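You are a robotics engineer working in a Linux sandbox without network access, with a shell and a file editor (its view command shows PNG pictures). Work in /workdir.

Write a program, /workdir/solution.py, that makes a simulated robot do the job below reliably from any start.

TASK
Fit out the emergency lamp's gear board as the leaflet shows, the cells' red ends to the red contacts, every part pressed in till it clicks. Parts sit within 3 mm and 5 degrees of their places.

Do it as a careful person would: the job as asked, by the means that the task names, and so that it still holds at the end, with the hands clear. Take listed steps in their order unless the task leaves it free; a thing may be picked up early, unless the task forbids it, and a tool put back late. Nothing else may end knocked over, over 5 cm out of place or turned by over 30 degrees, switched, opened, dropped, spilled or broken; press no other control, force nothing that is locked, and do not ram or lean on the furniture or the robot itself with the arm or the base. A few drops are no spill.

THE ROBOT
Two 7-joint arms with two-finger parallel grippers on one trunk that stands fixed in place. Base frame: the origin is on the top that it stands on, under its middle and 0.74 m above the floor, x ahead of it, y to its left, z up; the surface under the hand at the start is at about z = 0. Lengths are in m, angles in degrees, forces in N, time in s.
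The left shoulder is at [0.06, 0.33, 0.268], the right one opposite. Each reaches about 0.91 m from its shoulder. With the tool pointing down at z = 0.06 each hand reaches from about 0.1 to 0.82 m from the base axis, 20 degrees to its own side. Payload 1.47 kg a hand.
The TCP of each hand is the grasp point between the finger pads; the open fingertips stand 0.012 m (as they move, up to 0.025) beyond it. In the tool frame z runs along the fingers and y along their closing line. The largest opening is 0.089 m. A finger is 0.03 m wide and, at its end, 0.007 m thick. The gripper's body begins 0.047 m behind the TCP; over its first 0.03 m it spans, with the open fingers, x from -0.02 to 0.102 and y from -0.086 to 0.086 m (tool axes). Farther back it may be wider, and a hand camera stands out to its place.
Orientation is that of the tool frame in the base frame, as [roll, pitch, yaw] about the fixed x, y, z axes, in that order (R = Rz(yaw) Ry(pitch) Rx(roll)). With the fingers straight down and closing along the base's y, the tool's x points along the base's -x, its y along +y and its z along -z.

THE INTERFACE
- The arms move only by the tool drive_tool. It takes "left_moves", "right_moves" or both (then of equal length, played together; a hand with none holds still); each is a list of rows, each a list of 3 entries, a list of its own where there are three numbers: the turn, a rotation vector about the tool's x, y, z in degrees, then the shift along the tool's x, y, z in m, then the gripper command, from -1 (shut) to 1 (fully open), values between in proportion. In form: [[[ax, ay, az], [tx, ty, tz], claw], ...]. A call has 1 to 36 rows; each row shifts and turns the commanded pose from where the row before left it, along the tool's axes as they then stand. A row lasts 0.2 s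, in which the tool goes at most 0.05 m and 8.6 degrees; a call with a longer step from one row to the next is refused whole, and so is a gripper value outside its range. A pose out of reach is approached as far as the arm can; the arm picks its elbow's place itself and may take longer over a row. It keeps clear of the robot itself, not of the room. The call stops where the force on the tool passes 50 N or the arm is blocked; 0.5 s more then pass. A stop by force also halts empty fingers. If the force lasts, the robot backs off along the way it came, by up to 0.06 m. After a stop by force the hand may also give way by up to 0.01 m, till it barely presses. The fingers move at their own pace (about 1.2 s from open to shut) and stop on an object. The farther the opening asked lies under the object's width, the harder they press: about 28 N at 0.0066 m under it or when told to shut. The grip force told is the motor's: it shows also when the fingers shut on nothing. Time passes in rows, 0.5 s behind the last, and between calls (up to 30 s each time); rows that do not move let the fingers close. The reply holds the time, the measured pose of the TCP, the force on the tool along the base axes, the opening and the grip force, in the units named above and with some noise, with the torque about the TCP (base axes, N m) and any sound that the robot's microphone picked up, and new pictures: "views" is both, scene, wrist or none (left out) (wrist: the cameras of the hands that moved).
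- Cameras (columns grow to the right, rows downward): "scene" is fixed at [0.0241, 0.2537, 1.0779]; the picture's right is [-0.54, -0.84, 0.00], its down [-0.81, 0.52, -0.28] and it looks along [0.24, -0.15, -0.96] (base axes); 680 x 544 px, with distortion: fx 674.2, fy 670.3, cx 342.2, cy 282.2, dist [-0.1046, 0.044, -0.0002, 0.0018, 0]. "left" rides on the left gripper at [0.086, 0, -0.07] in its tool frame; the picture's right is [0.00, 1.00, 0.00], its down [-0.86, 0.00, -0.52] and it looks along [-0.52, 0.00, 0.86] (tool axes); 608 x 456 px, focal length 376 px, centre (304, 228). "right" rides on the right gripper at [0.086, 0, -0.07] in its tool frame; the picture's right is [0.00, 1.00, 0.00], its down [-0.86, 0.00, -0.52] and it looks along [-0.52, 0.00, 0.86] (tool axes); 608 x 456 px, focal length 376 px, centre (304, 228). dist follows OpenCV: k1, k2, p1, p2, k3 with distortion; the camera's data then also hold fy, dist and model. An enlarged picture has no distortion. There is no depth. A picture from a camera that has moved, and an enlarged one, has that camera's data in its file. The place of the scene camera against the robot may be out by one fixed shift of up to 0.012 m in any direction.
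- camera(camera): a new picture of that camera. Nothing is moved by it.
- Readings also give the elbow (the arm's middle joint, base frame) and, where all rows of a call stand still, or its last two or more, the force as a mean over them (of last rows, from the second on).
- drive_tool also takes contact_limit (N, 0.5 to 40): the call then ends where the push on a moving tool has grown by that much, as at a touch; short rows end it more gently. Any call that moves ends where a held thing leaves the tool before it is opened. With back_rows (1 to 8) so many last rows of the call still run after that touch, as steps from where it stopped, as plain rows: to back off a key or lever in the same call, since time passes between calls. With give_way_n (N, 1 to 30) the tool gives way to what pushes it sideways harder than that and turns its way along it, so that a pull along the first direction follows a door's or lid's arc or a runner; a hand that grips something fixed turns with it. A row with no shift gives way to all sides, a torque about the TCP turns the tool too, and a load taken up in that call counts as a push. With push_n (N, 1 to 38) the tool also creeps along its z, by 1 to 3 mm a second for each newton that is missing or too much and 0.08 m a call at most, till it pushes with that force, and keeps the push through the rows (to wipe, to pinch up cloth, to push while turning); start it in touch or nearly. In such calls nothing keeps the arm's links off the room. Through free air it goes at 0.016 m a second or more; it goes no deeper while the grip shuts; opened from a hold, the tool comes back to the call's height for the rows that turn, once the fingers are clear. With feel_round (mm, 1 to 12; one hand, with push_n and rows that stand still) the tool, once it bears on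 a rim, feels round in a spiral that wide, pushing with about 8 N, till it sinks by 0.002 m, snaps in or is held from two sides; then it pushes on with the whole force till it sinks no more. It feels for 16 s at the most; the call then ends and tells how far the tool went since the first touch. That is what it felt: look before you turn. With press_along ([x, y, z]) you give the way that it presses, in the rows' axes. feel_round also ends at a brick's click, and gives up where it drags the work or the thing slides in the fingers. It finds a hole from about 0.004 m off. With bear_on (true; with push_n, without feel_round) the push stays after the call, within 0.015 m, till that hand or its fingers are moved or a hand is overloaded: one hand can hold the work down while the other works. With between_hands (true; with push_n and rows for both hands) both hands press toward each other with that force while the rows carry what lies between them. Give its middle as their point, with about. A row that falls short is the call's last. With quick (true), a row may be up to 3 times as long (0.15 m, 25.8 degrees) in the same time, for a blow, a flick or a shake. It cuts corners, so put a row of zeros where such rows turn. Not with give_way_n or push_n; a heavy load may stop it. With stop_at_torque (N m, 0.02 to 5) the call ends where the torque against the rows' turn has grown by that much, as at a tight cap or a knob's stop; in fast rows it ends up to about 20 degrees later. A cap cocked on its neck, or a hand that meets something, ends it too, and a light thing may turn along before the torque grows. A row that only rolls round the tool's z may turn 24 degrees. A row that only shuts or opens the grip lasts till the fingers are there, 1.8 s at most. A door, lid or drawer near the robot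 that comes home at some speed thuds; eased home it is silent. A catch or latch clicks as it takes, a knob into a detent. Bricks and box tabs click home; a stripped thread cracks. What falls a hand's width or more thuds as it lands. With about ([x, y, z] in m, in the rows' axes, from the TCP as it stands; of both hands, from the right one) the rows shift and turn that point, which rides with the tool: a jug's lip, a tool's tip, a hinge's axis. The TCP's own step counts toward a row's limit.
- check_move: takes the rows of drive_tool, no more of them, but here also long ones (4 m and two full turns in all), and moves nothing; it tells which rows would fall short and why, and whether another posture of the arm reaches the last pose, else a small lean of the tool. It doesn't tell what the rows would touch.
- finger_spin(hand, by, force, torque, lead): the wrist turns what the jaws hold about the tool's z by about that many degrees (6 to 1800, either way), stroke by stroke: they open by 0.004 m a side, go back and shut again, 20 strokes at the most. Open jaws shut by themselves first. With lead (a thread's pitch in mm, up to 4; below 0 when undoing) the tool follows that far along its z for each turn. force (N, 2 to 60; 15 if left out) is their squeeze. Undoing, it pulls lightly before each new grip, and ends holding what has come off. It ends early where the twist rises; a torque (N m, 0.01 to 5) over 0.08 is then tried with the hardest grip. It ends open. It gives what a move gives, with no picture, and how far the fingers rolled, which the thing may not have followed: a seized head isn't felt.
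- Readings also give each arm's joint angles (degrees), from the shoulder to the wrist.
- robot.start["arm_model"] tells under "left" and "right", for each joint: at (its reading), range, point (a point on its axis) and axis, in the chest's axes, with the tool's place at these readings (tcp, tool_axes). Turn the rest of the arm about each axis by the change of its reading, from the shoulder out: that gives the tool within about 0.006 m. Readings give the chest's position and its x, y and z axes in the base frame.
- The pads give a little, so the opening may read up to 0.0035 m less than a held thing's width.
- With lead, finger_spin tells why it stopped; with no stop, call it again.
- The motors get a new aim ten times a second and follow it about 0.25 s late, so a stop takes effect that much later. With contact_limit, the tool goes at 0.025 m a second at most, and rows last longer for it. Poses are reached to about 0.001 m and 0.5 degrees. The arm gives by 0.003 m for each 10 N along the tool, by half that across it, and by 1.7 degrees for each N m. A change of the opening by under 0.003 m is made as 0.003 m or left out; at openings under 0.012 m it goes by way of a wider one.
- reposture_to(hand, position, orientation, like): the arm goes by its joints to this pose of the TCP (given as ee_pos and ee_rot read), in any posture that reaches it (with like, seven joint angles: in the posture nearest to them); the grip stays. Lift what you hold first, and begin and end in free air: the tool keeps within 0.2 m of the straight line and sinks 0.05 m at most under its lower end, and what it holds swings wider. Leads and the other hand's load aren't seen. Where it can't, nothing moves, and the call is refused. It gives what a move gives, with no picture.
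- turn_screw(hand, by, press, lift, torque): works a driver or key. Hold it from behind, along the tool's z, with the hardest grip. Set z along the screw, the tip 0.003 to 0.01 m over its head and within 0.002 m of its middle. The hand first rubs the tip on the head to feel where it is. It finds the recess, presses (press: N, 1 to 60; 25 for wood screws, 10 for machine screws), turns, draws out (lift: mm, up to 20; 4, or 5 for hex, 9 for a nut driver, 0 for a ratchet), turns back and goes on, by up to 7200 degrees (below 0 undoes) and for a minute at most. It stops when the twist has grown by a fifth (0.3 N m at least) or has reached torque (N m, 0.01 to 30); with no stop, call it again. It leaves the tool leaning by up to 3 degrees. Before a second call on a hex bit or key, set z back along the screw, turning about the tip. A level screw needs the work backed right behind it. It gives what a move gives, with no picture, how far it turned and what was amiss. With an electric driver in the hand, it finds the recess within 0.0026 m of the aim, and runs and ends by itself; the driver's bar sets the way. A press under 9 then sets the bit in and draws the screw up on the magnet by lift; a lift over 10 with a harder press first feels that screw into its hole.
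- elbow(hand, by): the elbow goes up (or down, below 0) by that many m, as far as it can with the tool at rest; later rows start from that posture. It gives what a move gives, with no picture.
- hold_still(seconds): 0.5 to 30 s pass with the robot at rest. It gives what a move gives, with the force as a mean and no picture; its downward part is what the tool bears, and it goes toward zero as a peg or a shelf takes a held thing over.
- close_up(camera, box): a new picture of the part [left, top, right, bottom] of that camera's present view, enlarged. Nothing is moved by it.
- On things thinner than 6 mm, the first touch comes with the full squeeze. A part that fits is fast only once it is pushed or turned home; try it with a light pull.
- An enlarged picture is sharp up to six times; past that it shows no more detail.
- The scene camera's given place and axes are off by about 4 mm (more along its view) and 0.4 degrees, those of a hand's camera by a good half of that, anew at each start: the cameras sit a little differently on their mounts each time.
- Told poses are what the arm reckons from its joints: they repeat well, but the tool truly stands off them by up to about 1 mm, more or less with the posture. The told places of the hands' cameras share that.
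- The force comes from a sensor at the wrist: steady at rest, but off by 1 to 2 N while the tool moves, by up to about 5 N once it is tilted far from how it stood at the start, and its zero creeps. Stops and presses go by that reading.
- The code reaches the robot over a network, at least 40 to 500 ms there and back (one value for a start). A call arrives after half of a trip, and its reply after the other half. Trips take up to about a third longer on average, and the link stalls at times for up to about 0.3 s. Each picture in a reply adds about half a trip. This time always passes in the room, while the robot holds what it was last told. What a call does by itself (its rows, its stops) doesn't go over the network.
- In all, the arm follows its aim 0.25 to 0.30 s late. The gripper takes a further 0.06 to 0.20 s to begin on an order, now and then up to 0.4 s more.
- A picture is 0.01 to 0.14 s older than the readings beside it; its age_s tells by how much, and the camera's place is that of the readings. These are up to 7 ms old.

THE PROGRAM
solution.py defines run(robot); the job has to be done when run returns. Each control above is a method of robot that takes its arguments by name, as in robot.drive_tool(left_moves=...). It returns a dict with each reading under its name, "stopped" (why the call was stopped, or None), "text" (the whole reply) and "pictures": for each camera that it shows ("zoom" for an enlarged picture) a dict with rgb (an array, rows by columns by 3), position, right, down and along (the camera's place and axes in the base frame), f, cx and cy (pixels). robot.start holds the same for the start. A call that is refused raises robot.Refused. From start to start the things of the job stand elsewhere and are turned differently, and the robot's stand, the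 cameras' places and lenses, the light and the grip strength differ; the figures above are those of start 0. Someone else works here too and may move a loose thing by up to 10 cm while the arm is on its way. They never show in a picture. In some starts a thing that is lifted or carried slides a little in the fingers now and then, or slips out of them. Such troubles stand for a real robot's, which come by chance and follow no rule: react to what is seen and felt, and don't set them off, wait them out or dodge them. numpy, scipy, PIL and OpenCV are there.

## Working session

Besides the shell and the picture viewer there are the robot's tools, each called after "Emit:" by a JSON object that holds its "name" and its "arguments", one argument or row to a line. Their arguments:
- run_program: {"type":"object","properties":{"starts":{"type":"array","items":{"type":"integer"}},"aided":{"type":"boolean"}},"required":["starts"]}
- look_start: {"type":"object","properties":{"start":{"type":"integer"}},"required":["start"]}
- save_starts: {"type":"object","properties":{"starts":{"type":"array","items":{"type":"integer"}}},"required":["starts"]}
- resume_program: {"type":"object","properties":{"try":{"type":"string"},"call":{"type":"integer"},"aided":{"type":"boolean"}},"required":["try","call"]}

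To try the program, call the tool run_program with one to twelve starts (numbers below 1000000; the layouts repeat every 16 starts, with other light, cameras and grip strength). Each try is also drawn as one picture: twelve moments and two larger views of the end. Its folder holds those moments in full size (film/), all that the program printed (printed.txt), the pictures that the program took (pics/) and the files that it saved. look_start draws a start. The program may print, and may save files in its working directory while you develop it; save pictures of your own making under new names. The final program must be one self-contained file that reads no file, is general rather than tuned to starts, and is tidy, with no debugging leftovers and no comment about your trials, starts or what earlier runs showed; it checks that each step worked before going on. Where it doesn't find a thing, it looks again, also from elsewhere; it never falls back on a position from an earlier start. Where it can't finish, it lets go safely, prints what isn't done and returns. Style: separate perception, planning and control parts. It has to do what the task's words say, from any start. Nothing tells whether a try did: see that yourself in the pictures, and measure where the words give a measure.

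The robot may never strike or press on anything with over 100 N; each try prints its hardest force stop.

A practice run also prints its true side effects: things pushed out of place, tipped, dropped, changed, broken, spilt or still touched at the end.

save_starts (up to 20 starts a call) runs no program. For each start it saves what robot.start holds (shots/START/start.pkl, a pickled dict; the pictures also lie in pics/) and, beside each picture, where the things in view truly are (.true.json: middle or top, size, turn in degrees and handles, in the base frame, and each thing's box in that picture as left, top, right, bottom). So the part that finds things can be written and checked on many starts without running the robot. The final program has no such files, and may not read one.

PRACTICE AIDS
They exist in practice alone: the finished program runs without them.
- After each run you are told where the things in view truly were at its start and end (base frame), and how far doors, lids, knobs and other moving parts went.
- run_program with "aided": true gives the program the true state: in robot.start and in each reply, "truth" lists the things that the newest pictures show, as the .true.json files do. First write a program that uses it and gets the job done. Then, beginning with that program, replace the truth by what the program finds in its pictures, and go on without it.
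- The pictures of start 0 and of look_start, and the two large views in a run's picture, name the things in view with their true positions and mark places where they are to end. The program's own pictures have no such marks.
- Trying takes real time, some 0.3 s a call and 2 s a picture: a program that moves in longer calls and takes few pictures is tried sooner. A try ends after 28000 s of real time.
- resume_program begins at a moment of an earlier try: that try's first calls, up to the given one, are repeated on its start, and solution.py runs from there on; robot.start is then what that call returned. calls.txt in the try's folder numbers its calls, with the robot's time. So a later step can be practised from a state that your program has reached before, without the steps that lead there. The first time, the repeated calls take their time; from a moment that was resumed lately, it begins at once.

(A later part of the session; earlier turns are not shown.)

```bash
cd /workdir && cat src/35_bench.py src/40_robot.py
```

```text
# =============================================================================
# Perception: what is known of the bench
# =============================================================================

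MAP_STEP, MAP_CORNER = 5 * MM, np.array([-0.1, -0.8])
MAP = np.stack(np.meshgrid(np.arange(200), np.arange(340), 0, indexing="ij"), -1)[:, :, 0] * MAP_STEP
MAP[..., :2] += MAP_CORNER
WORK_AREA = np.array([[-0.03, -0.62], [0.66, 0.72]])
SEARCH_GRID = MAP[::5, ::5].reshape(-1, 3)
FOOT_RADIUS = 0.068
SHARP_RANGE = 0.42  # the farthest distance at which small parts can be told apart

# Until the leaflet has been seen, all the room in which it may stand is kept clear.
LEAFLET_ZONE = Solid(apply(shift(0.44), LEAFLET.corners * [1.3, 1.7, 1]))


def map_values(grid, points):
    index = np.rint((points[..., :2] - MAP_CORNER) / MAP_STEP).astype(int).clip(0, np.array(grid.shape) - 1)
    return grid[index[..., 0], index[..., 1]]


def nearness(place, spread):
    """For each point of the search grid, 1 at the place, falling off round it."""
    return np.exp(-norm((SEARCH_GRID - place) / spread) ** 2)


def large_patches(mask, least):
    _, labels, stats, _ = cv2.connectedComponentsWithStats(mask.astype(np.uint8), connectivity=4)
    return mask & (stats[:, cv2.CC_STAT_AREA] > least)[labels]


def behind_balls(balls, eye, points):
    """Which points have a ball between them and the eye."""
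    rays, centres = unit(points - eye), balls[:, :3] - eye
    along = (rays @ centres.T).clip(0, norm(points - eye)[:, None])
    return (norm(centres) ** 2 - 2 * along * (rays @ centres.T) + along ** 2 < balls[:, 3] ** 2).any(1)


class LeafletFinder:
    """Sums up, over the views, how well each pose of the leaflet puts its pale face on the edge of the table's green."""

    def __init__(self):
        x, y, heading = np.meshgrid(np.arange(0.38, 0.6, 5 * MM), np.arange(-0.25, 0.25, 5 * MM), np.arange(-10, 11, 2))
        self.places = np.c_[x.ravel(), y.ravel(), heading.ravel() * DEG]
        self.votes = np.zeros((len(self.places), 3))  # for its lower edge and its two ends

    def _rim(self, inset):
        """For each pose, points so far inside the face's lower edge (14 of them) and its ends (4 each)."""
        lower = [(inset, y) for y in np.linspace(-0.95, 0.95, 14) * LEAFLET_HALF_WIDTH]
        ends = [(up, side * (LEAFLET_HALF_WIDTH - inset)) for side in (-1, 1) for up in (0.015, 0.03, 0.045, 0.06)]
        x, y, heading = self.places.T
        return apply(shift(x, y) @ turn("z", heading), [up * LEAFLET_SLOPE + [0, y, 0] for up, y in lower + ends])

    def take_in(self, view):
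        """The leaflet, once its lower edge and one of its ends have shown."""
        inner, outer = view.project(self._rim(6 * MM)), view.project(self._rim(-6 * MM))
        shown = view.read(view.free, inner) & view.read(view.free, outer)
        borne_out = view.read(view.masks["white"], inner) & view.read(view.masks["green"], outer)
        self.votes += np.add.reduceat(shown * np.where(borne_out, 1, -0.5), [0, 14, 18], axis=1)
        scores = self.votes.sum(1)
        best = scores > scores.max() - 1
        lower, *ends = self.votes[best].mean(0)
        x, y, heading = self.places[best].mean(0)
        return LEAFLET.moved(shift(x, y) @ turn("z", heading)) if lower >= 8 and max(ends) >= 3 else None


class Bench:
    """The board, the loose parts, the leaflet and the walls, as the views so far have shown them."""

    def __init__(self, feet):
        self.feet = np.array(feet)[:, :2]                # where the robot stands on the table
        self.steps_done = 0
        self.board, self.loose, self.leaflet = None, [], LEAFLET_ZONE
        self.astray = set()                              # kinds of which one may lie on its side
        self.walls = np.array([0.65, 0.50])              # the room is free at least up to this x and y
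        self.table, self.bare = np.zeros((2, *MAP.shape[:2]), bool)
        self.leaflet_finder = LeafletFinder()
        self.unsearched = np.ones(len(SEARCH_GRID))

    @property
    def leaflet_seen(self):
        return self.leaflet is not LEAFLET_ZONE

    @property
    def kinds_left(self):
        return list(dict.fromkeys(seat.kind for seat in SEATS[self.steps_done:]))

    def parts(self, kind):
        return [thing for thing in self.loose if thing.kind is kind]

    def may_lie_at(self, points):
        """Where a thing can lie at all."""
        inside = ((points[..., :2] > WORK_AREA[0]) & (points[..., :2] < WORK_AREA[1])).all(-1)
        off_robot = norm(points[..., None, :2] - self.feet).min(-1) > FOOT_RADIUS
        return inside & off_robot & (self.leaflet.distance(points + [0, 0, 0.02]) > 0)

    def things_besides(self, *things):
        return [other for other in [self.board] + self.loose if other and other not in things]

    def lies_in(self, seat, thing):
        """Whether a part lies so in its seat that a push takes it home."""
        home = upright_over(self.board.pose @ seat.pose, thing)
        offset = thing.place - place_of(home)
        return norm(offset[:2]) < 2 * MM and offset[2] < seat.kind.guided_from and gap_between(home, thing.pose)[1] < 5 * DEG

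    def take_in(self, view, robot_balls, busy_with=()):
        """Brings everything up to date with a whole picture; while a part is in work, only the board."""
        view.block_where(lambda eye, points: behind_balls(robot_balls, eye, points))
        if self.steps_done == 0 or not self.leaflet_seen:
            self.leaflet = self.leaflet_finder.take_in(view) or self.leaflet
        view.block_where(lambda eye, points: self.leaflet.entry(eye, points, inset=-6 * MM) < 1)
        self._chart(view)
        self._track_board(view, busy_with)
        if not busy_with:
            self._track_parts(view)
            self._mark_searched(view)

    def _chart(self, view):
        pixels, near = view.project(MAP), norm(MAP - view.eye) < 0.6
        green, tray = (view.read(large_patches(view.masks[colour] & view.free, 12000), pixels) & near
                       for colour in ("green", TRAY_COLOUR))
        self.bare = np.where(view.read(view.free, pixels) & near, green, self.bare)
        self.table |= green | tray
        for axis in (0, 1):
            spanned = np.flatnonzero(self.table.sum(1 - axis) > 20)
            self.walls[axis] = np.max(MAP_CORNER[axis] + spanned * MAP_STEP, initial=self.walls[axis])

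    def _track_board(self, view, others):
        if self.board:
            if view.share_shown(self.board) < (0.15 if others else 0.4):
                return
            board = fit([view], self.board, leeway(2, 0.3, 0.2, 1), 4 * MM, others)
            if board.trust > 0.65:
                self.board = board
                return
            note("board lost", round(board.trust, 2), view.share_shown(self.board))
            self.lose_board()
        found = detect(view, (board_after(self.steps_done),), others, wanted=self.may_lie_at)
        self.board = found[0] if found and found[0].trust > 0.5 else None
        if self.board:
            self.loose = [thing for thing in self.loose if self.board.distance(thing.place) > 25 * MM]

    def _track_parts(self, view):
        def well_shown(thing):
            return view.share_shown(thing) > 0.9 and view.depth(thing.place) < SHARP_RANGE

        board = [self.board] if self.board else []
        expected = [thing for thing in self.loose if well_shown(thing)]
        for thing in expected:
            thing.trust /= 2
        for thing in detect(view, self.kinds_left, board, expected, self.may_lie_at, self.astray):
            rivals = [other for other in self.loose + board if thing.overlaps(other)]
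            if not rivals or well_shown(thing) and self.board not in rivals:
                self.loose = [other for other in self.loose if other not in rivals] + [thing]
        self.loose = [thing for thing in self.loose if thing.trust > 0.3 and self.may_lie_at(thing.place)]

    def _mark_searched(self, view):
        pixels, near = view.project(SEARCH_GRID), view.depth(SEARCH_GRID) < SHARP_RANGE
        inner = cv2.erode(view.free.astype(np.uint8), np.ones((41, 41), np.uint8), borderValue=0) > 0
        self.unsearched[view.read(np.ones_like(view.free), pixels) & near] *= 0.6
        self.unsearched[view.read(inner, pixels) & near] *= 0.05

    def worth_searching(self):
        return self.unsearched * self.may_lie_at(SEARCH_GRID) * (SEARCH_GRID[:, :2] < self.walls + 0.1).all(1)

    def search_again(self, place):
        """Makes the whole bench worth another look, most of all round this place."""
        self.unsearched = 0.3 + 5 * nearness(place, 0.13)

    def lose_board(self):
        """Notes that the board is no longer where it was."""
        self.search_again(self.board.place)
        self.board = None

    def give_up(self, thing):
        """Notes that a part is no longer where it was."""
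        self.loose = [other for other in self.loose if other is not thing]
        self.astray.add(thing.kind)
        self.search_again(thing.place)

    def note_step_done(self):
        self.steps_done += 1
        self.board = replace(self.board, kind=board_after(self.steps_done))
        self.loose = [thing for thing in self.loose if thing.kind in self.kinds_left]

    def is_clear(self, points, gap, ignored=()):
        """Whether all the points keep this far from the things on the bench."""
        return all(norm(points - thing.place).min() > gap + thing.kind.shape.radius or thing.distance(points).min() > gap
                   for thing in self.things_besides(*ignored))

    def free_spots(self, radius):
        """A few places with bare table all round them, those in easy reach of both arms first."""
        room = ndimage.distance_transform_edt(self.bare, MAP_STEP)
        spots = SEARCH_GRID[(map_values(room, SEARCH_GRID) > radius) & (np.abs(SEARCH_GRID[:, 0] - 0.3) < 0.17)]
        spots = [spot for spot in spots if self.may_lie_at(spot) and self.is_clear(spot[None] + [0, 0, 5 * MM], radius)]
        chosen = []
        for spot in sorted(spots, key=lambda spot: norm(spot - [0.35, 0, 0]) - 2 * min(map_values(room, spot), 0.09)):
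            if len(chosen) < 4 and all(norm(spot - other) > 0.07 for other in chosen):
                chosen.append(spot)
        return chosen


# =============================================================================
# Planning: the arms, the room, and the ways through it
# =============================================================================

SIDES = ("left", "right")
POINTING_DOWN = turn("x", np.pi)
UPPER_ARM = np.array([0.0525, 0.0, 0.293])
FOREARM = np.array([-0.0775, 0.0, 0.3425])
WRIST = np.array([-0.076, 0.0, 0.2473])

# Capsules round the right arm's links as (link, one end, other end, radius); link 7 is the tool.
LINK_CAPSULES = [
    (0, (0, 0, -0.268), (0, 0, -0.06), 0.048),
    (0, (0, 0, -0.31), (0, 0, -0.31), 0.082),
    (1, (0, -0.008, 0), (0, 0.03, 0), 0.050),
    (2, (0, 0.075, 0), (0, 0.075, 0.09), 0.048),
    (2, (0, 0.06, 0.11), (0, 0, 0.16), 0.046),
    (3, (0, 0, 0.19), (0.0525, 0, 0.293), 0.048),
    (4, (0, -0.07, 0), (-0.0775, -0.06, 0.07), 0.047),
    (4, (-0.0775, -0.03, 0.08), (-0.0775, 0, 0.16), 0.044),
    (5, (0, -0.01, -0.15), (0, -0.07, -0.09), 0.040),
    (5, (0, -0.07, -0.05), (0, -0.06, 0), 0.040),
    (6, (0, -0.02, 0), (-0.076, 0, 0), 0.042),
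    (6, (-0.076, 0, -0.02), (-0.076, 0, 0.08), 0.044),
    (7, (0, -0.012, -0.115), (0, 0.012, -0.115), 0.042),
    (7, (0, -0.025, -0.075), (0, 0.025, -0.075), 0.028),
    (7, (0.045, 0, -0.10), (0.086, 0, -0.075), 0.021),
]
TRUNK_CAPSULES = [
    ((0, 0, 0.0), (0, 0, 0.035), 0.054),
    ((0.048, 0.015, 0.068), (-0.11, 0.015, 0.068), 0.020),
    ((0.048, -0.015, 0.068), (-0.11, -0.015, 0.068), 0.020),
    ((0, 0, 0.08), (-0.20, 0, 0.80), 0.028),
]
TRUNK_BALLS = np.vstack([capsule_balls(*capsule) for capsule in TRUNK_CAPSULES])
HAND_BALLS = np.vstack([capsule_balls(*capsule) for link, *capsule in LINK_CAPSULES if link == 7])
FINGER_WIDTH = 31 * MM


def tip_reach(opening):
    """How far the fingertips stand beyond the TCP; they swing forward as they shut."""
    return np.sqrt(0.055 ** 2 - (opening / 2 - 0.009) ** 2) - 0.030


def finger_solids(opening):
    """The fingers in the tool frame: plate, backing, knuckle and link of each."""
    tip, inner = tip_reach(opening) / MM, opening / 2 / MM
    return [block(0, side * (inner + (near + far) / 2), width, far - near, tip - top, tip - bottom)
            for side in (-1, 1)
            for width, near, far, bottom, top in ((31, 0, 7, 0, 38), (17, 7, 13, 8, 38), (29, 2, 19, 38, 70),
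                                                  (18, 19, 48, 48, 85))]


def finger_balls(opening):
    tip, inner = tip_reach(opening), opening / 2
    return np.array([[0, side * (inner + out), tip - up, radius] for side in (-1, 1)
                     for out, up, radius in ((0.003, 0.014, 0.016), (0.008, 0.038, 0.017), (0.020, 0.068, 0.023))])


def hand_pose(position, heading, lean=0.0):
    """A tool pointing down, its camera on the heading's side; a positive lean lifts the camera."""
    return shift(*position) @ turn("z", heading) @ POINTING_DOWN @ turn("y", lean)


class Chain:
    """Kinematics and outline of one arm. The left arm mirrors the right one."""

    def __init__(self, side, start):
        model = start["arm_model"][side]
        self.mirror = np.sign(model["axis"][0][2])
        self.signs = np.array([self.mirror, 1] * 3 + [self.mirror])
        self.shoulder = np.add(model["point"][0], start["chest position"])
        self.limits = np.array(model["range"]) * DEG
        balls = [(link, ball * [1, self.mirror, 1, 1])
                 for link, *capsule in LINK_CAPSULES for ball in capsule_balls(*capsule)]
        self.ball_links = np.array([link for link, _ in balls])
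        self.link_balls = np.array([ball for _, ball in balls])

    def frames(self, joints):
        """The frames of the foot, the six links and the tool, for one posture or many."""
        a = np.moveaxis(np.asarray(joints) * self.signs, -1, 0)
        steps = [turn("z", a[0]), turn("y", a[1]), turn("z", a[2]), shift(*UPPER_ARM) @ turn("y", a[3]),
                 shift(*FOREARM) @ turn("z", a[4]), turn("y", a[5]), shift(*WRIST) @ turn("z", a[6] + np.pi)]
        foot = np.broadcast_to(shift(*self.shoulder), steps[0].shape)
        return np.stack(list(itertools.accumulate(steps, np.matmul, initial=foot)), -3)

    def tool(self, joints):
        return self.frames(joints)[..., 7, :, :]

    def balls(self, joints, extra):
        """Centres, radii and link numbers of the outline, with extra balls given in the tool frame."""
        balls, links = np.vstack([self.link_balls, extra]), np.r_[self.ball_links, np.full(len(extra), 7)]
        frames = self.frames(joints)[..., links, :3, :]
        return np.einsum("...kij,kj->...ki", frames[..., :3], balls[:, :3]) + frames[..., 3], balls[:, 3], links

    def allows(self, joints):
        """Which postures keep off the joints' stops and have the elbow up."""
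        margins = np.array([7, 7, 7, 1.7, 7, 7, 12]) * DEG
        within = ((joints > self.limits[:, 0] + margins) & (joints < self.limits[:, 1] - margins)).all(1)
        return within & (np.abs(joints[:, [0, 2, 4]]) < np.array([140, 110, 70]) * DEG).all(1) & (joints[:, 5] > -40 * DEG)

    def followed(self, joints, pose):
        """The postures that these become as the tool goes to a pose nearby, and which of them get there."""
        for _ in range(4):
            frames = self.frames(joints)[:, 1:]
            axes = np.where(np.arange(7)[:, None] % 2, frames[..., :3, 1], frames[..., :3, 2]) * self.signs[:, None]
            rates = np.concatenate([np.cross(axes, place_of(frames[:, 6:]) - place_of(frames)), axes], -1)
            misses = np.c_[place_of(pose) - place_of(frames[:, 6]),
                           Rotation.from_matrix(pose[:3, :3] @ np.swapaxes(frames[:, 6, :3, :3], 1, 2)).as_rotvec()]
            joints = joints + (rates @ np.linalg.solve(np.swapaxes(rates, 1, 2) @ rates + 1e-5 * np.eye(6), misses[..., None]))[..., 0]
        return joints, self.allows(joints) & (norm(misses) < 2 * MM)

    def postures(self, pose):
        """The elbow-up postures that reach a pose, sampled along the last joint."""
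        a7 = np.arange(-174, 175, 2) * DEG
        wrist = pose @ turn("z", -np.pi - a7) @ shift(*-WRIST)
        span = place_of(wrist) - self.shoulder
        upper, fore = norm(UPPER_ARM), norm(FOREARM)
        bend = (norm(span) ** 2 - upper ** 2 - fore ** 2) / (2 * upper * fore)
        a4 = (np.arccos(np.clip(bend, -1, 1)) + np.arctan2(UPPER_ARM[0], UPPER_ARM[2])
              - np.arctan2(FOREARM[0], FOREARM[2]))
        from_elbow = apply(turn("y", -a4), UPPER_ARM) + FOREARM
        from_wrist = np.einsum("nji,nj->ni", wrist[:, :3, :3], span)
        square = from_elbow[:, 0] ** 2 - from_wrist[:, 1] ** 2
        across = np.sign(from_elbow[:, 0]) * np.sqrt(np.maximum(square, 0))
        found = []
        for reach in (across, -across):
            a6 = wrap(np.arctan2(reach, from_elbow[:, 2]) - np.arctan2(from_wrist[:, 0], from_wrist[:, 2]))
            a5 = wrap(np.arctan2(0, from_elbow[:, 0]) - np.arctan2(from_wrist[:, 1], reach))
            rest = wrist @ turn("y", -a6) @ turn("z", -a5) @ turn("y", -a4)
            for way in (1, -1):
                a1 = np.arctan2(way * rest[:, 1, 2], way * rest[:, 0, 2])
                a2 = way * np.arccos(np.clip(rest[:, 2, 2], -1, 1))
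                a3 = np.arctan2(way * rest[:, 2, 1], -way * rest[:, 2, 0])
                joints = np.stack([a1, a2, a3, a4, a5, a6, a7], 1) * self.signs
                found.append(joints[(np.abs(bend) < 0.98) & (square > 0)])
        joints = np.vstack(found)
        return joints[self.allows(joints)]
```

```bash
cd /workdir && cat src/45_planner.py
```

```text
FULL_OPENING, SHUT = 0.0888, 0.0
RELEASE_GAP = 5 * MM
CARRY_HEIGHT = 0.068   # of the lowest point of the hand and its load
TRANSIT_FLOOR = 0.050  # nothing on the bench is higher
OPEN_FINGERS = finger_balls(FULL_OPENING)
LEANS = np.arange(-30, 61, 15) * DEG


class Setback(Exception):
    """A step went wrong in a way that another try may put right."""


@dataclass(eq=False)
class Grasp:
    thing: Thing
    hold: np.ndarray  # the tool's pose in the part's frame
    width: float
    lean: float
    cost: float

    def __post_init__(self):
        self.pose = self.thing.pose @ self.hold


@dataclass(eq=False)
class Transfer:
    """How an arm takes a part to a goal, with the postures from which it goes down at either end."""
    arm: "Arm"
    grasp: Grasp
    entry: np.ndarray  # where the hand comes down: at the grasp, or beside it
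    opening: float
    goal: np.ndarray
    over_part: np.ndarray
    over_goal: np.ndarray
    cost: float
    to_seat: bool = False


@lru_cache(maxsize=64)
def finger_points(opening):
    solids = finger_solids(opening)
    return np.vstack([np.r_[solid.corners, solid.edges(4 * MM)[:, 0], solid.spots(6 * MM)[:, 0]] for solid in solids[:3] + solids[4:7]])


@lru_cache(maxsize=None)
def bearing_points(kind, axis):
    """The points of a part on which pads that close along this axis can bear."""
    body = kind.shape.solids[0].corners
    on_line = kind.round_about not in (None, axis)
    return np.array(list(itertools.product(*(
        [0.0] if k == axis or on_line and k != kind.round_about
        else np.arange(body[:, k].min() + 1 * MM, body[:, k].max(), (1 if on_line else 2) * MM) for k in range(3)))))


def levelled(thing):
    """A round part that lies on its side, rolled so that one of its axes is level."""
    axis = thing.kind.round_about
    if axis is None or abs(thing.pose[2, axis]) > 0.7:
        return thing.pose
    return thing.pose @ turn("xyz"[axis], np.arctan2(-thing.pose[2, (axis + 1) % 3], thing.pose[2, (axis + 2) % 3]))


def grasps_of(thing, leans=LEANS, offsets=np.linspace(-1, 1, 9)):
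    """The ways to pinch a part from above, with the fingertips clear of what it stands on."""
    kind, size = thing.kind, thing.kind.shape.size
    roll = inverse(thing.pose) @ levelled(thing)
    upward = (thing.pose @ roll)[2, :3]
    top = np.abs(upward).argmax()
    up = np.eye(3)[top] * np.sign(upward[top])
    heights = [kind.grip_height] if up[2] > 0 or kind.round_about == 0 else [2.5 * MM, 7.5 * MM]
    spins = turn("z", np.array([0, 30, 60]) * DEG) if kind.round_about == top else [roll]
    for axis in (k for k in range(3) if k != top and size[k] < 0.07):
        points, tip = bearing_points(kind, axis), tip_reach(size[axis])
        farthest = max(0.35 * size[3 - top - axis], 13 * MM)
        for closing, lean, offset, height in itertools.product(np.outer((1, -1), np.eye(3)[axis]), leans, offsets, heights):
            ahead, low_corner = np.cross(up, closing), max(FINGER_WIDTH / 2 * abs(np.sin(lean)) - kind.let_go_at / 2, 0)
            tips = ahead * offset * farthest + up * (height + low_corner - size[top] / 2)
            hold = make_pose(Rotation.from_matrix(np.transpose([ahead, closing, -up])), tips) @ turn("y", lean) @ shift(z=-tip)
            x, _, z = apply(inverse(hold), points).T
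            borne = ((np.abs(x) < FINGER_WIDTH / 2) & (z < tip - 1.5 * MM)).sum()
            if borne >= (4 if kind.round_about == top else 8):
                awkward = axis != 1 and kind.round_about != top
                cost = abs(lean) / (15 * DEG) + 1.2 * abs(offset) + 12 / min(borne, 24) + 2 * awkward + (height != heights[0])
                yield from (Grasp(thing, spin @ hold, size[axis], lean, cost) for spin in spins)


def load_balls(load):
    """Balls round a part that is given in the tool frame."""
    size = load.kind.shape.size
    radius = norm(np.sort(size)[:2]) / 2
    end = np.eye(3)[size.argmax()] * max(size.max() / 2 - 0.6 * radius, 0)
    return capsule_balls(apply(load.pose, end), apply(load.pose, -end), radius)


def hand_balls(opening, load=None):
    return np.vstack([finger_balls(opening), load_balls(load)]) if load else finger_balls(opening)


def at_carry_height(tool, opening, load=None):
    points = np.vstack([finger_points(opening)] + ([apply(load.pose, load.kind.shape.corners)] if load else []))
    return raised(tool, CARRY_HEIGHT - apply(tool, points)[:, 2].min())


def entry_for(tool, sidling):
    """Where a hand comes down for a grasp. Next to the robot's foot, it leans away and slides in from that side."""
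    return shift(*unit(tool[:3, 2] * [-1, -1, 0]) * 25 * MM * sidling) @ tool


def looking_at(target, distance, heading, lean):
    """The tool pose from which the camera has the target a little above the middle of its picture."""
    tool = hand_pose((0, 0, 0), heading, lean)
    return shift(*(target - apply(tool @ CAMERA_MOUNT, unit([0, -0.1, 1]) * distance))) @ tool


def discomfort(joints):
    """How far postures are from those that the arm keeps to by itself."""
    bent = np.abs(joints) / DEG
    return bent[:, 2] / 200 + bent[:, 4] / 60 + np.maximum(bent[:, 6] - 135, 0) / 30


def joint_travel(first, second):
    return norm((first - second) * [1, 1, 0.7, 1, 0.5, 0.5, 0.3])


class Planner:
    """Chooses grasps, postures, viewpoints and routes that keep clear of the room and of the robot."""

    def __init__(self, bench, arms, scene_camera):
        self.bench, self.arms = bench, arms
        self.fixed_balls = np.vstack([TRUNK_BALLS, np.r_[scene_camera, 0.09]])
        self.random = np.random.default_rng(0)
        self.failed_grasps = []
        self.parked = {}
        for arm in arms:
            outward = np.sign(arm.chain.shoulder[1])
            joints = arm.chain.postures(hand_pose(arm.chain.shoulder + [0.22, 0.04 * outward, 0.26], 0.0))
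            self.parked[arm] = joints[discomfort(joints).argmin()]

    def other(self, arm):
        return self.arms[1 - self.arms.index(arm)]

    def robot_balls(self, looking):
        """All of the robot that can get in the way of this arm's camera."""
        rows = [TRUNK_BALLS]
        for arm in self.arms:
            centres, radii, links = arm.chain.balls(arm.joints, finger_balls(arm.width))
            rows.append(np.c_[centres, radii][(links < 6) | (arm is not looking)])
        return np.vstack(rows)

    def room(self, arm, joints, extra, hand_floor=TRANSIT_FLOOR, other_joints=None):
        """For each posture, the room to spare at the bench, the walls, the leaflet, the trunk, the other arm,
        the arm itself, and the postures that it has refused. Near its arms, the robot takes a hand to be wide open.
        """
        centres, radii, links = arm.chain.balls(joints, np.vstack([extra, OPEN_FINGERS]))
        moving = links > 1
        real = moving & (np.arange(len(links)) < len(links) - len(OPEN_FINGERS))
        other = self.other(arm)
        other_balls = other.chain.balls(self.parked[other] if other_joints is None else other_joints, OPEN_FINGERS)

        def gap(chosen, distances):
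            return (distances.reshape(len(joints), -1) - radii[chosen]).min(1)

        def gap_to_balls(chosen, other_centres, other_radii):
            return gap(chosen, (cdist(centres[:, chosen].reshape(-1, 3), other_centres) - other_radii).min(1))

        first, second = np.nonzero(links[:, None] - links > np.where(links[:, None] == 7, 1, 2))
        apart = norm(centres[:, first] - centres[:, second]) - radii[second] - np.where(links[first] == 7, 0.016, 0.005)
        from_refused = joint_travel(joints[:, None], np.reshape(arm.refused, (-1, 7))).min(1, initial=np.pi)
        return np.c_[gap(real, centres[:, real, 2] - np.where(links[real] < 7, TRANSIT_FLOOR, hand_floor)),
                     gap(real, (self.bench.walls - centres[:, real, :2]).min(-1)) - 0.03,
                     gap(real, self.bench.leaflet.distance(centres[:, real])) - 0.012,
                     gap_to_balls(real, self.fixed_balls[:, :3], self.fixed_balls[:, 3]) - 0.005,
                     gap_to_balls(moving, *other_balls[:2]) - 0.022,
                     gap(first, apart),
                     0.1 * (from_refused - 12 * DEG)]

    def posture(self, arm, tool, extra, down_to=None, squeeze=0.0):
        """The best posture for a pose and its cost, or None.

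        The arm must be free to go down to another pose, where it may have so much less room at the arms.
        """
        lowest, floor = (tool, TRANSIT_FLOOR) if down_to is None else (down_to, -1.0)
        found = arm.chain.postures(lowest)
        found = found[discomfort(found).argsort()[:48:2]]
        rounds = [(found[:1], 0), (found[1:], 0)]
        if arm.is_near(tool):
            present, reached = arm.chain.followed(arm.joints[None], lowest)
            rounds.insert(0, (present[reached], -1.5))
        best = None, np.inf
        for lower, bonus in rounds:
            if len(lower) and discomfort(lower).min() + bonus < best[1] - 0.05:
                upper, reached = arm.chain.followed(lower, tool)
                high, low = self.room(arm, upper, extra), self.room(arm, lower, extra, hand_floor=floor)
                lacking = np.maximum(-low[:, 4:6].min(1), 0)
                low[:, 4:6] += squeeze
                room = np.minimum(high, low)[:, 1:].min(1)
                cost = discomfort(lower) + bonus + np.maximum(0.025 - room, 0) * 60 + lacking * 400
                cost[~reached | (room < 0) | (low[:, 0] < 0)] = np.inf
                best = min(best, (upper[cost.argmin()], cost.min()), key=lambda choice: choice[1])
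        return best if np.isfinite(best[1]) else None

    def hand_fits(self, tool, opening, ignored=()):
        """Whether the hand at this pose keeps off the table and the things on it."""
        tips, body = apply(tool, finger_points(opening)), apply(tool, HAND_BALLS[:, :3])
        if tips[:, 2].min() < 1 * MM or (body[:, 2] - HAND_BALLS[:, 3]).min() < 14 * MM:
            return False
        low = body[:, 2] - HAND_BALLS[:, 3] < TRANSIT_FLOOR
        return self.bench.is_clear(tips, 1.2 * MM, ignored) and all(
            self.bench.is_clear(centre[None], radius, ignored) for centre, radius in zip(body[low], HAND_BALLS[low, 3]))

    def work_posture(self, arm, tool, opening, load=None, sidling=False):
        """The posture at carry height from which the arm goes down to this pose, and its cost, or None."""
        over = at_carry_height(entry_for(tool, sidling), opening, load)
        return self.posture(arm, over, hand_balls(opening, load), down_to=tool, squeeze=15 * MM * sidling)

    def posture_over(self, arm, tool):
        """The posture from which the arm can lower its load to this pose and let go of it there."""
        posture = self.work_posture(arm, tool, arm.width + RELEASE_GAP, arm.load)
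        if not posture:
            raise Setback("it can't be brought there as it is held")
        return posture[0]

    def resting_place(self, arm):
        """A pose on bare table for the part that the arm holds and the posture over it; failing that, straight down."""
        held, options = arm.held, []
        upward = levelled(held)[2, :3]
        level, _ = Rotation.align_vectors([0, 0, 1], levelled(held)[:3, np.abs(upward).argmax()] * np.sign(upward[np.abs(upward).argmax()]))
        pose = make_pose(level * Rotation.from_matrix(held.pose[:3, :3]), (0, 0, 0))
        pose = raised(pose, -apply(pose, held.kind.shape.corners)[:, 2].min())
        for spot, heading in itertools.product(self.bench.free_spots(held.kind.shape.radius + 25 * MM), circle(8)):
            goal = shift(*spot) @ turn("z", heading) @ pose
            posture = self.work_posture(arm, goal @ inverse(arm.load.pose), arm.width, arm.load)
            if posture:
                options.append((posture[1] + joint_travel(arm.joints, posture[0]), goal, posture[0]))
        below = raised(held.pose, -apply(held.pose, held.kind.shape.corners)[:, 2].min())
        return min(options, key=lambda option: option[0], default=(0, below, arm.joints))[1:]

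    def press_posture(self, arm, top):
        """An arm, a pose that has its shut fingertips on this point, and the posture over it; the nearest first."""
        options = [(2 * (presser is not arm) + abs(lean) / 8 + abs(spin) / 90, presser, lean * DEG, spin * DEG)
                   for presser in self.arms for lean in (0, 15, -15, 30) for spin in range(-150, 181, 30)]
        best, choice = np.inf, None
        for cost, presser, lean, spin in sorted(options, key=lambda option: option[0]):
            tool = hand_pose(top, heading_of(arm.aim) + spin, lean) @ shift(np.sign(lean) * FINGER_WIDTH / 2, 0, -tip_reach(SHUT))
            posture = cost + 1 < best and self.hand_fits(raised(tool, 1 * MM), SHUT) and self.work_posture(presser, tool, SHUT)
            if posture and cost + posture[1] < best:
                best, choice = cost + posture[1], (presser, tool, posture[0])
        if choice is None:
            raise Setback("no hand gets at its top")
        return choice

    def views_round(self, arm, target, distance):
        """Postures that look at a target from three sides, in the order in which the wrist passes them."""
        found = [self.posture(arm, looking_at(target, distance, heading, 10 * DEG), OPEN_FINGERS)
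                 for heading in circle(18)]
        postures = sorted((posture[0] for posture in found if posture), key=lambda joints: joints[6] * -np.sign(arm.joints[6] or 1))
        return [postures[k * len(postures) // 6] for k in (1, 3, 5)] if len(postures) >= 3 else postures

    def search_view(self, interest):
        """The arm and the posture from which a camera sees most of what is of interest, or None."""
        targets = [np.array([x, y, 0]) for x in np.arange(0.1, 0.55, 0.1) for y in np.arange(-0.5, 0.65, 0.1)]
        tools = np.array([looking_at(target, 0.33, heading, 20 * DEG) for target in targets for heading in circle(8)])
        x, y, depth = np.moveaxis(apply(inverse(tools @ CAMERA_MOUNT), SEARCH_GRID), -1, 0)
        seen = (depth < SHARP_RANGE) & (np.abs(x) < 0.75 * depth) & (y > -0.55 * depth) & (y < 0.12 * depth)
        gains = seen @ interest * self.random.uniform(0.85, 1, len(tools))
        choices = []
        for index in np.argsort(-gains):
            for arm in self.arms:
                posture = self.posture(arm, tools[index], OPEN_FINGERS)
                if posture:
                    effort = posture[1] + joint_travel(arm.joints, posture[0]) + 2 * self.other(arm).at_work
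                    choices.append((gains[index] / (8 + effort), arm, posture[0]))
            if len(choices) >= 10:
                break
        return max(choices, key=lambda choice: choice[0])[1:] if choices else None

    def route(self, arm, goal):
        """Postures that lead the arm to the goal, nowhere with less room than at either end or than is ample."""
        start, extra = arm.joints, hand_balls(arm.width, arm.load)

        def room(joints):
            return self.room(arm, joints, extra, other_joints=self.other(arm).joints)

        def free(first, second):
            count = 2 + int(joint_travel(first, second) / (2 * DEG))
            return (room(np.linspace(first, second, count)) > least).all()

        least = np.minimum(room(np.array([start, goal])).min(0) - 3 * MM, [0.0, 0.01, 0.02, 0.02, 0.02, 0.015, 0.0])
        if free(start, goal):
            return [goal]
        count = 300
        shares = self.random.uniform(-0.3, 1.3, (count, 2)).clip(0, 1)[:, [0, 0, 0, 0, 0, 0, 1]]
        detours = self.random.normal(size=(count, 7)) * self.random.uniform(3, 35, (count, 1)) * DEG
        detours[:, 5] = detours[:, 5] / 3 - detours[:, 1] - detours[:, 3]
        nodes = (start + shares * (goal - start) + detours).clip(*(arm.chain.limits + [8 * DEG, -8 * DEG]).T)
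        nodes = np.vstack([start, goal, nodes[(room(nodes) > least + 5 * MM).all(1)][:90]])
        lengths, checked = joint_travel(nodes[:, None], nodes) + 0.15, set()
        while True:
            before = dijkstra(lengths, indices=1, return_predecessors=True)[1]
            if before[0] < 0:
                raise Setback(f"no free way for the {arm.side} arm")
            path = [0]
            while path[-1] != 1:
                path.append(before[path[-1]])
            for first, second in zip(path, path[1:]):
                if (first, second) not in checked and not free(nodes[first], nodes[second]):
                    lengths[first, second] = lengths[second, first] = 0
                    break
                checked.add((first, second))
            else:
                return list(nodes[path[1:]])


class TransferSearch:
    """Looks for the best way to bring a part to its seat, straight or by way of a new grasp."""

    def __init__(self, planner, seat):
        self.planner, self.bench, self.kind = planner, planner.bench, seat.kind
        self.seat_poses = raised(self.bench.board.pose @ seat.pose, seat.kind.let_go_at) @ seat.kind.alike
        self.known = {}

    def best(self, things, may_detour):
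        """The best transfer of any of these parts, or None. Jostling others and sidling in are last resorts."""
        grasps = [grasp for thing in things for grasp in grasps_of(thing)]
        for grasp in grasps:
            failures = sum(np.all(np.less(gap_between(grasp.pose, pose), (5 * MM, 10 * DEG)))
                           for pose in self.planner.failed_grasps)
            grasp.cost += 2 * (1 - grasp.thing.trust) + 3 * failures
        for jostling, sidling in ((False, False), (True, False), (False, True)):
            direct = self._cheapest(self._to_seat(grasps), jostling, sidling)
            if direct and (direct.cost < 6 or not may_detour):
                return replace(direct, to_seat=True)
            detour = self._cheapest(self._to_table(grasps), jostling, sidling)
            if direct or detour:
                return detour if not direct or detour and detour.cost < direct.cost else replace(direct, to_seat=True)
        return None

    def _to_seat(self, grasps):
        return [(grasp.cost, grasp, self.seat_poses) for grasp in grasps if tilt_of(levelled(grasp.thing)) < 35 * DEG]

    def _onward_cost(self, pose):
        """What it would cost to bring the part to its seat from this pose on the table."""
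        grasps = [grasp for grasp in grasps_of(Thing(self.kind, pose), [0.0], [0, 1]) if grasp.cost < 2]
        onward = self._cheapest(self._to_seat(grasps), jostling=True)
        return min(onward.cost, 5) if onward else 5

    def _to_table(self, grasps):
        """Ways to set a part down on bare table, turned toward upright; it may topple the last few degrees."""
        kind, options = self.kind, []
        spots = self.bench.free_spots(kind.shape.radius + 25 * MM)
        places = [shift(*spot) @ turn("z", heading) for spot in spots for heading in circle(12)]
        onward = [0 if kind.round_about == 2 else self._onward_cost(raised(place, kind.shape.size[2] / 2)) for place in places]
        topple = (30 if kind.round_about == 2 else 12) * DEG
        for grasp, swing in itertools.product(grasps, (0, np.pi / 2, -np.pi / 2, np.pi / 2 - topple, topple - np.pi / 2)):
            if not LEANS[0] - 4 * DEG < grasp.lean + swing < LEANS[-1] + 4 * DEG:
                continue
            resting = hand_pose((0, 0, 0), 0.0, grasp.lean + np.sign(swing) * np.pi / 2) @ inverse(grasp.hold)
            tool = hand_pose((0, 0, 0), 0.0, grasp.lean + swing)
            part, quarters_left = tool @ inverse(grasp.hold), round(tilt_of(resting) / (np.pi / 2))
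            bottom = apply(part, kind.shape.corners)[:, 2].min()
            lowest = min(bottom, apply(tool, finger_points(grasp.width))[:, 2].min() - 2 * MM)
            cost = grasp.cost + (bottom - lowest) / (2 * MM) + (0 < abs(swing) < np.pi / 2) + 12 * quarters_left
            part = turn("z", 0 if quarters_left else -heading_of(resting)) @ shift(-part[0, 3], -part[1, 3], -lowest) @ part
            options += [(cost + later, grasp, [place @ part]) for place, later in zip(places, onward)]
        return options

    def _once(self, function, tool, *arguments):
        key = (function, tool.round(4).tobytes(), *arguments)
            self.known[key] = function(tool, *arguments)

    def _opening(self, tool, grasp, jostling, sidling):
        ignored = self.bench.loose + [grasp.thing] if jostling else [grasp.thing]
        poses = (tool, entry_for(tool, sidling))[:1 + sidling]
        return next((grasp.width + gap for gap in (14 * MM, 8 * MM)
                     if all(self.planner.hand_fits(pose, grasp.width + gap, ignored) for pose in poses)), None)

    def _posture(self, tool, arm, opening, sidling=False):
        return self.planner.work_posture(arm, tool, opening, sidling=sidling)

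    def _cheapest(self, options, jostling, sidling=False):
        """Among the cheapest workable options of (cost, grasp, goals), the one that suits an arm best."""
        best, limit = None, np.inf
        for cost, grasp, goals in sorted(options, key=lambda option: option[0]):
            if cost > limit:
                break
            opening = self._once(self._opening, grasp.pose, grasp, jostling, sidling)
            for arm in self.planner.arms if opening else ():
                over_part = self._once(self._posture, grasp.pose, arm, opening, sidling)
                for goal in goals if over_part else ():
                    tool, release = goal @ grasp.hold, grasp.width + RELEASE_GAP
                    over_goal = self._once(self._posture, tool, arm, release)
                    if over_goal and self._once(self.planner.hand_fits, tool, release, (grasp.thing,)):
                        way = joint_travel(arm.joints, over_part[0]) + joint_travel(over_part[0], over_goal[0])
                        total = cost + over_part[1] + over_goal[1] + 0.3 * way + (opening < grasp.width + 10 * MM)
                        limit = min(limit, max(cost + 0.2, total - 2))
                        if best is None or total < best.cost:
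                            best = Transfer(arm, grasp, entry_for(grasp.pose, sidling), opening, goal,
                                            over_part[0], over_goal[0], total)
        return best
```

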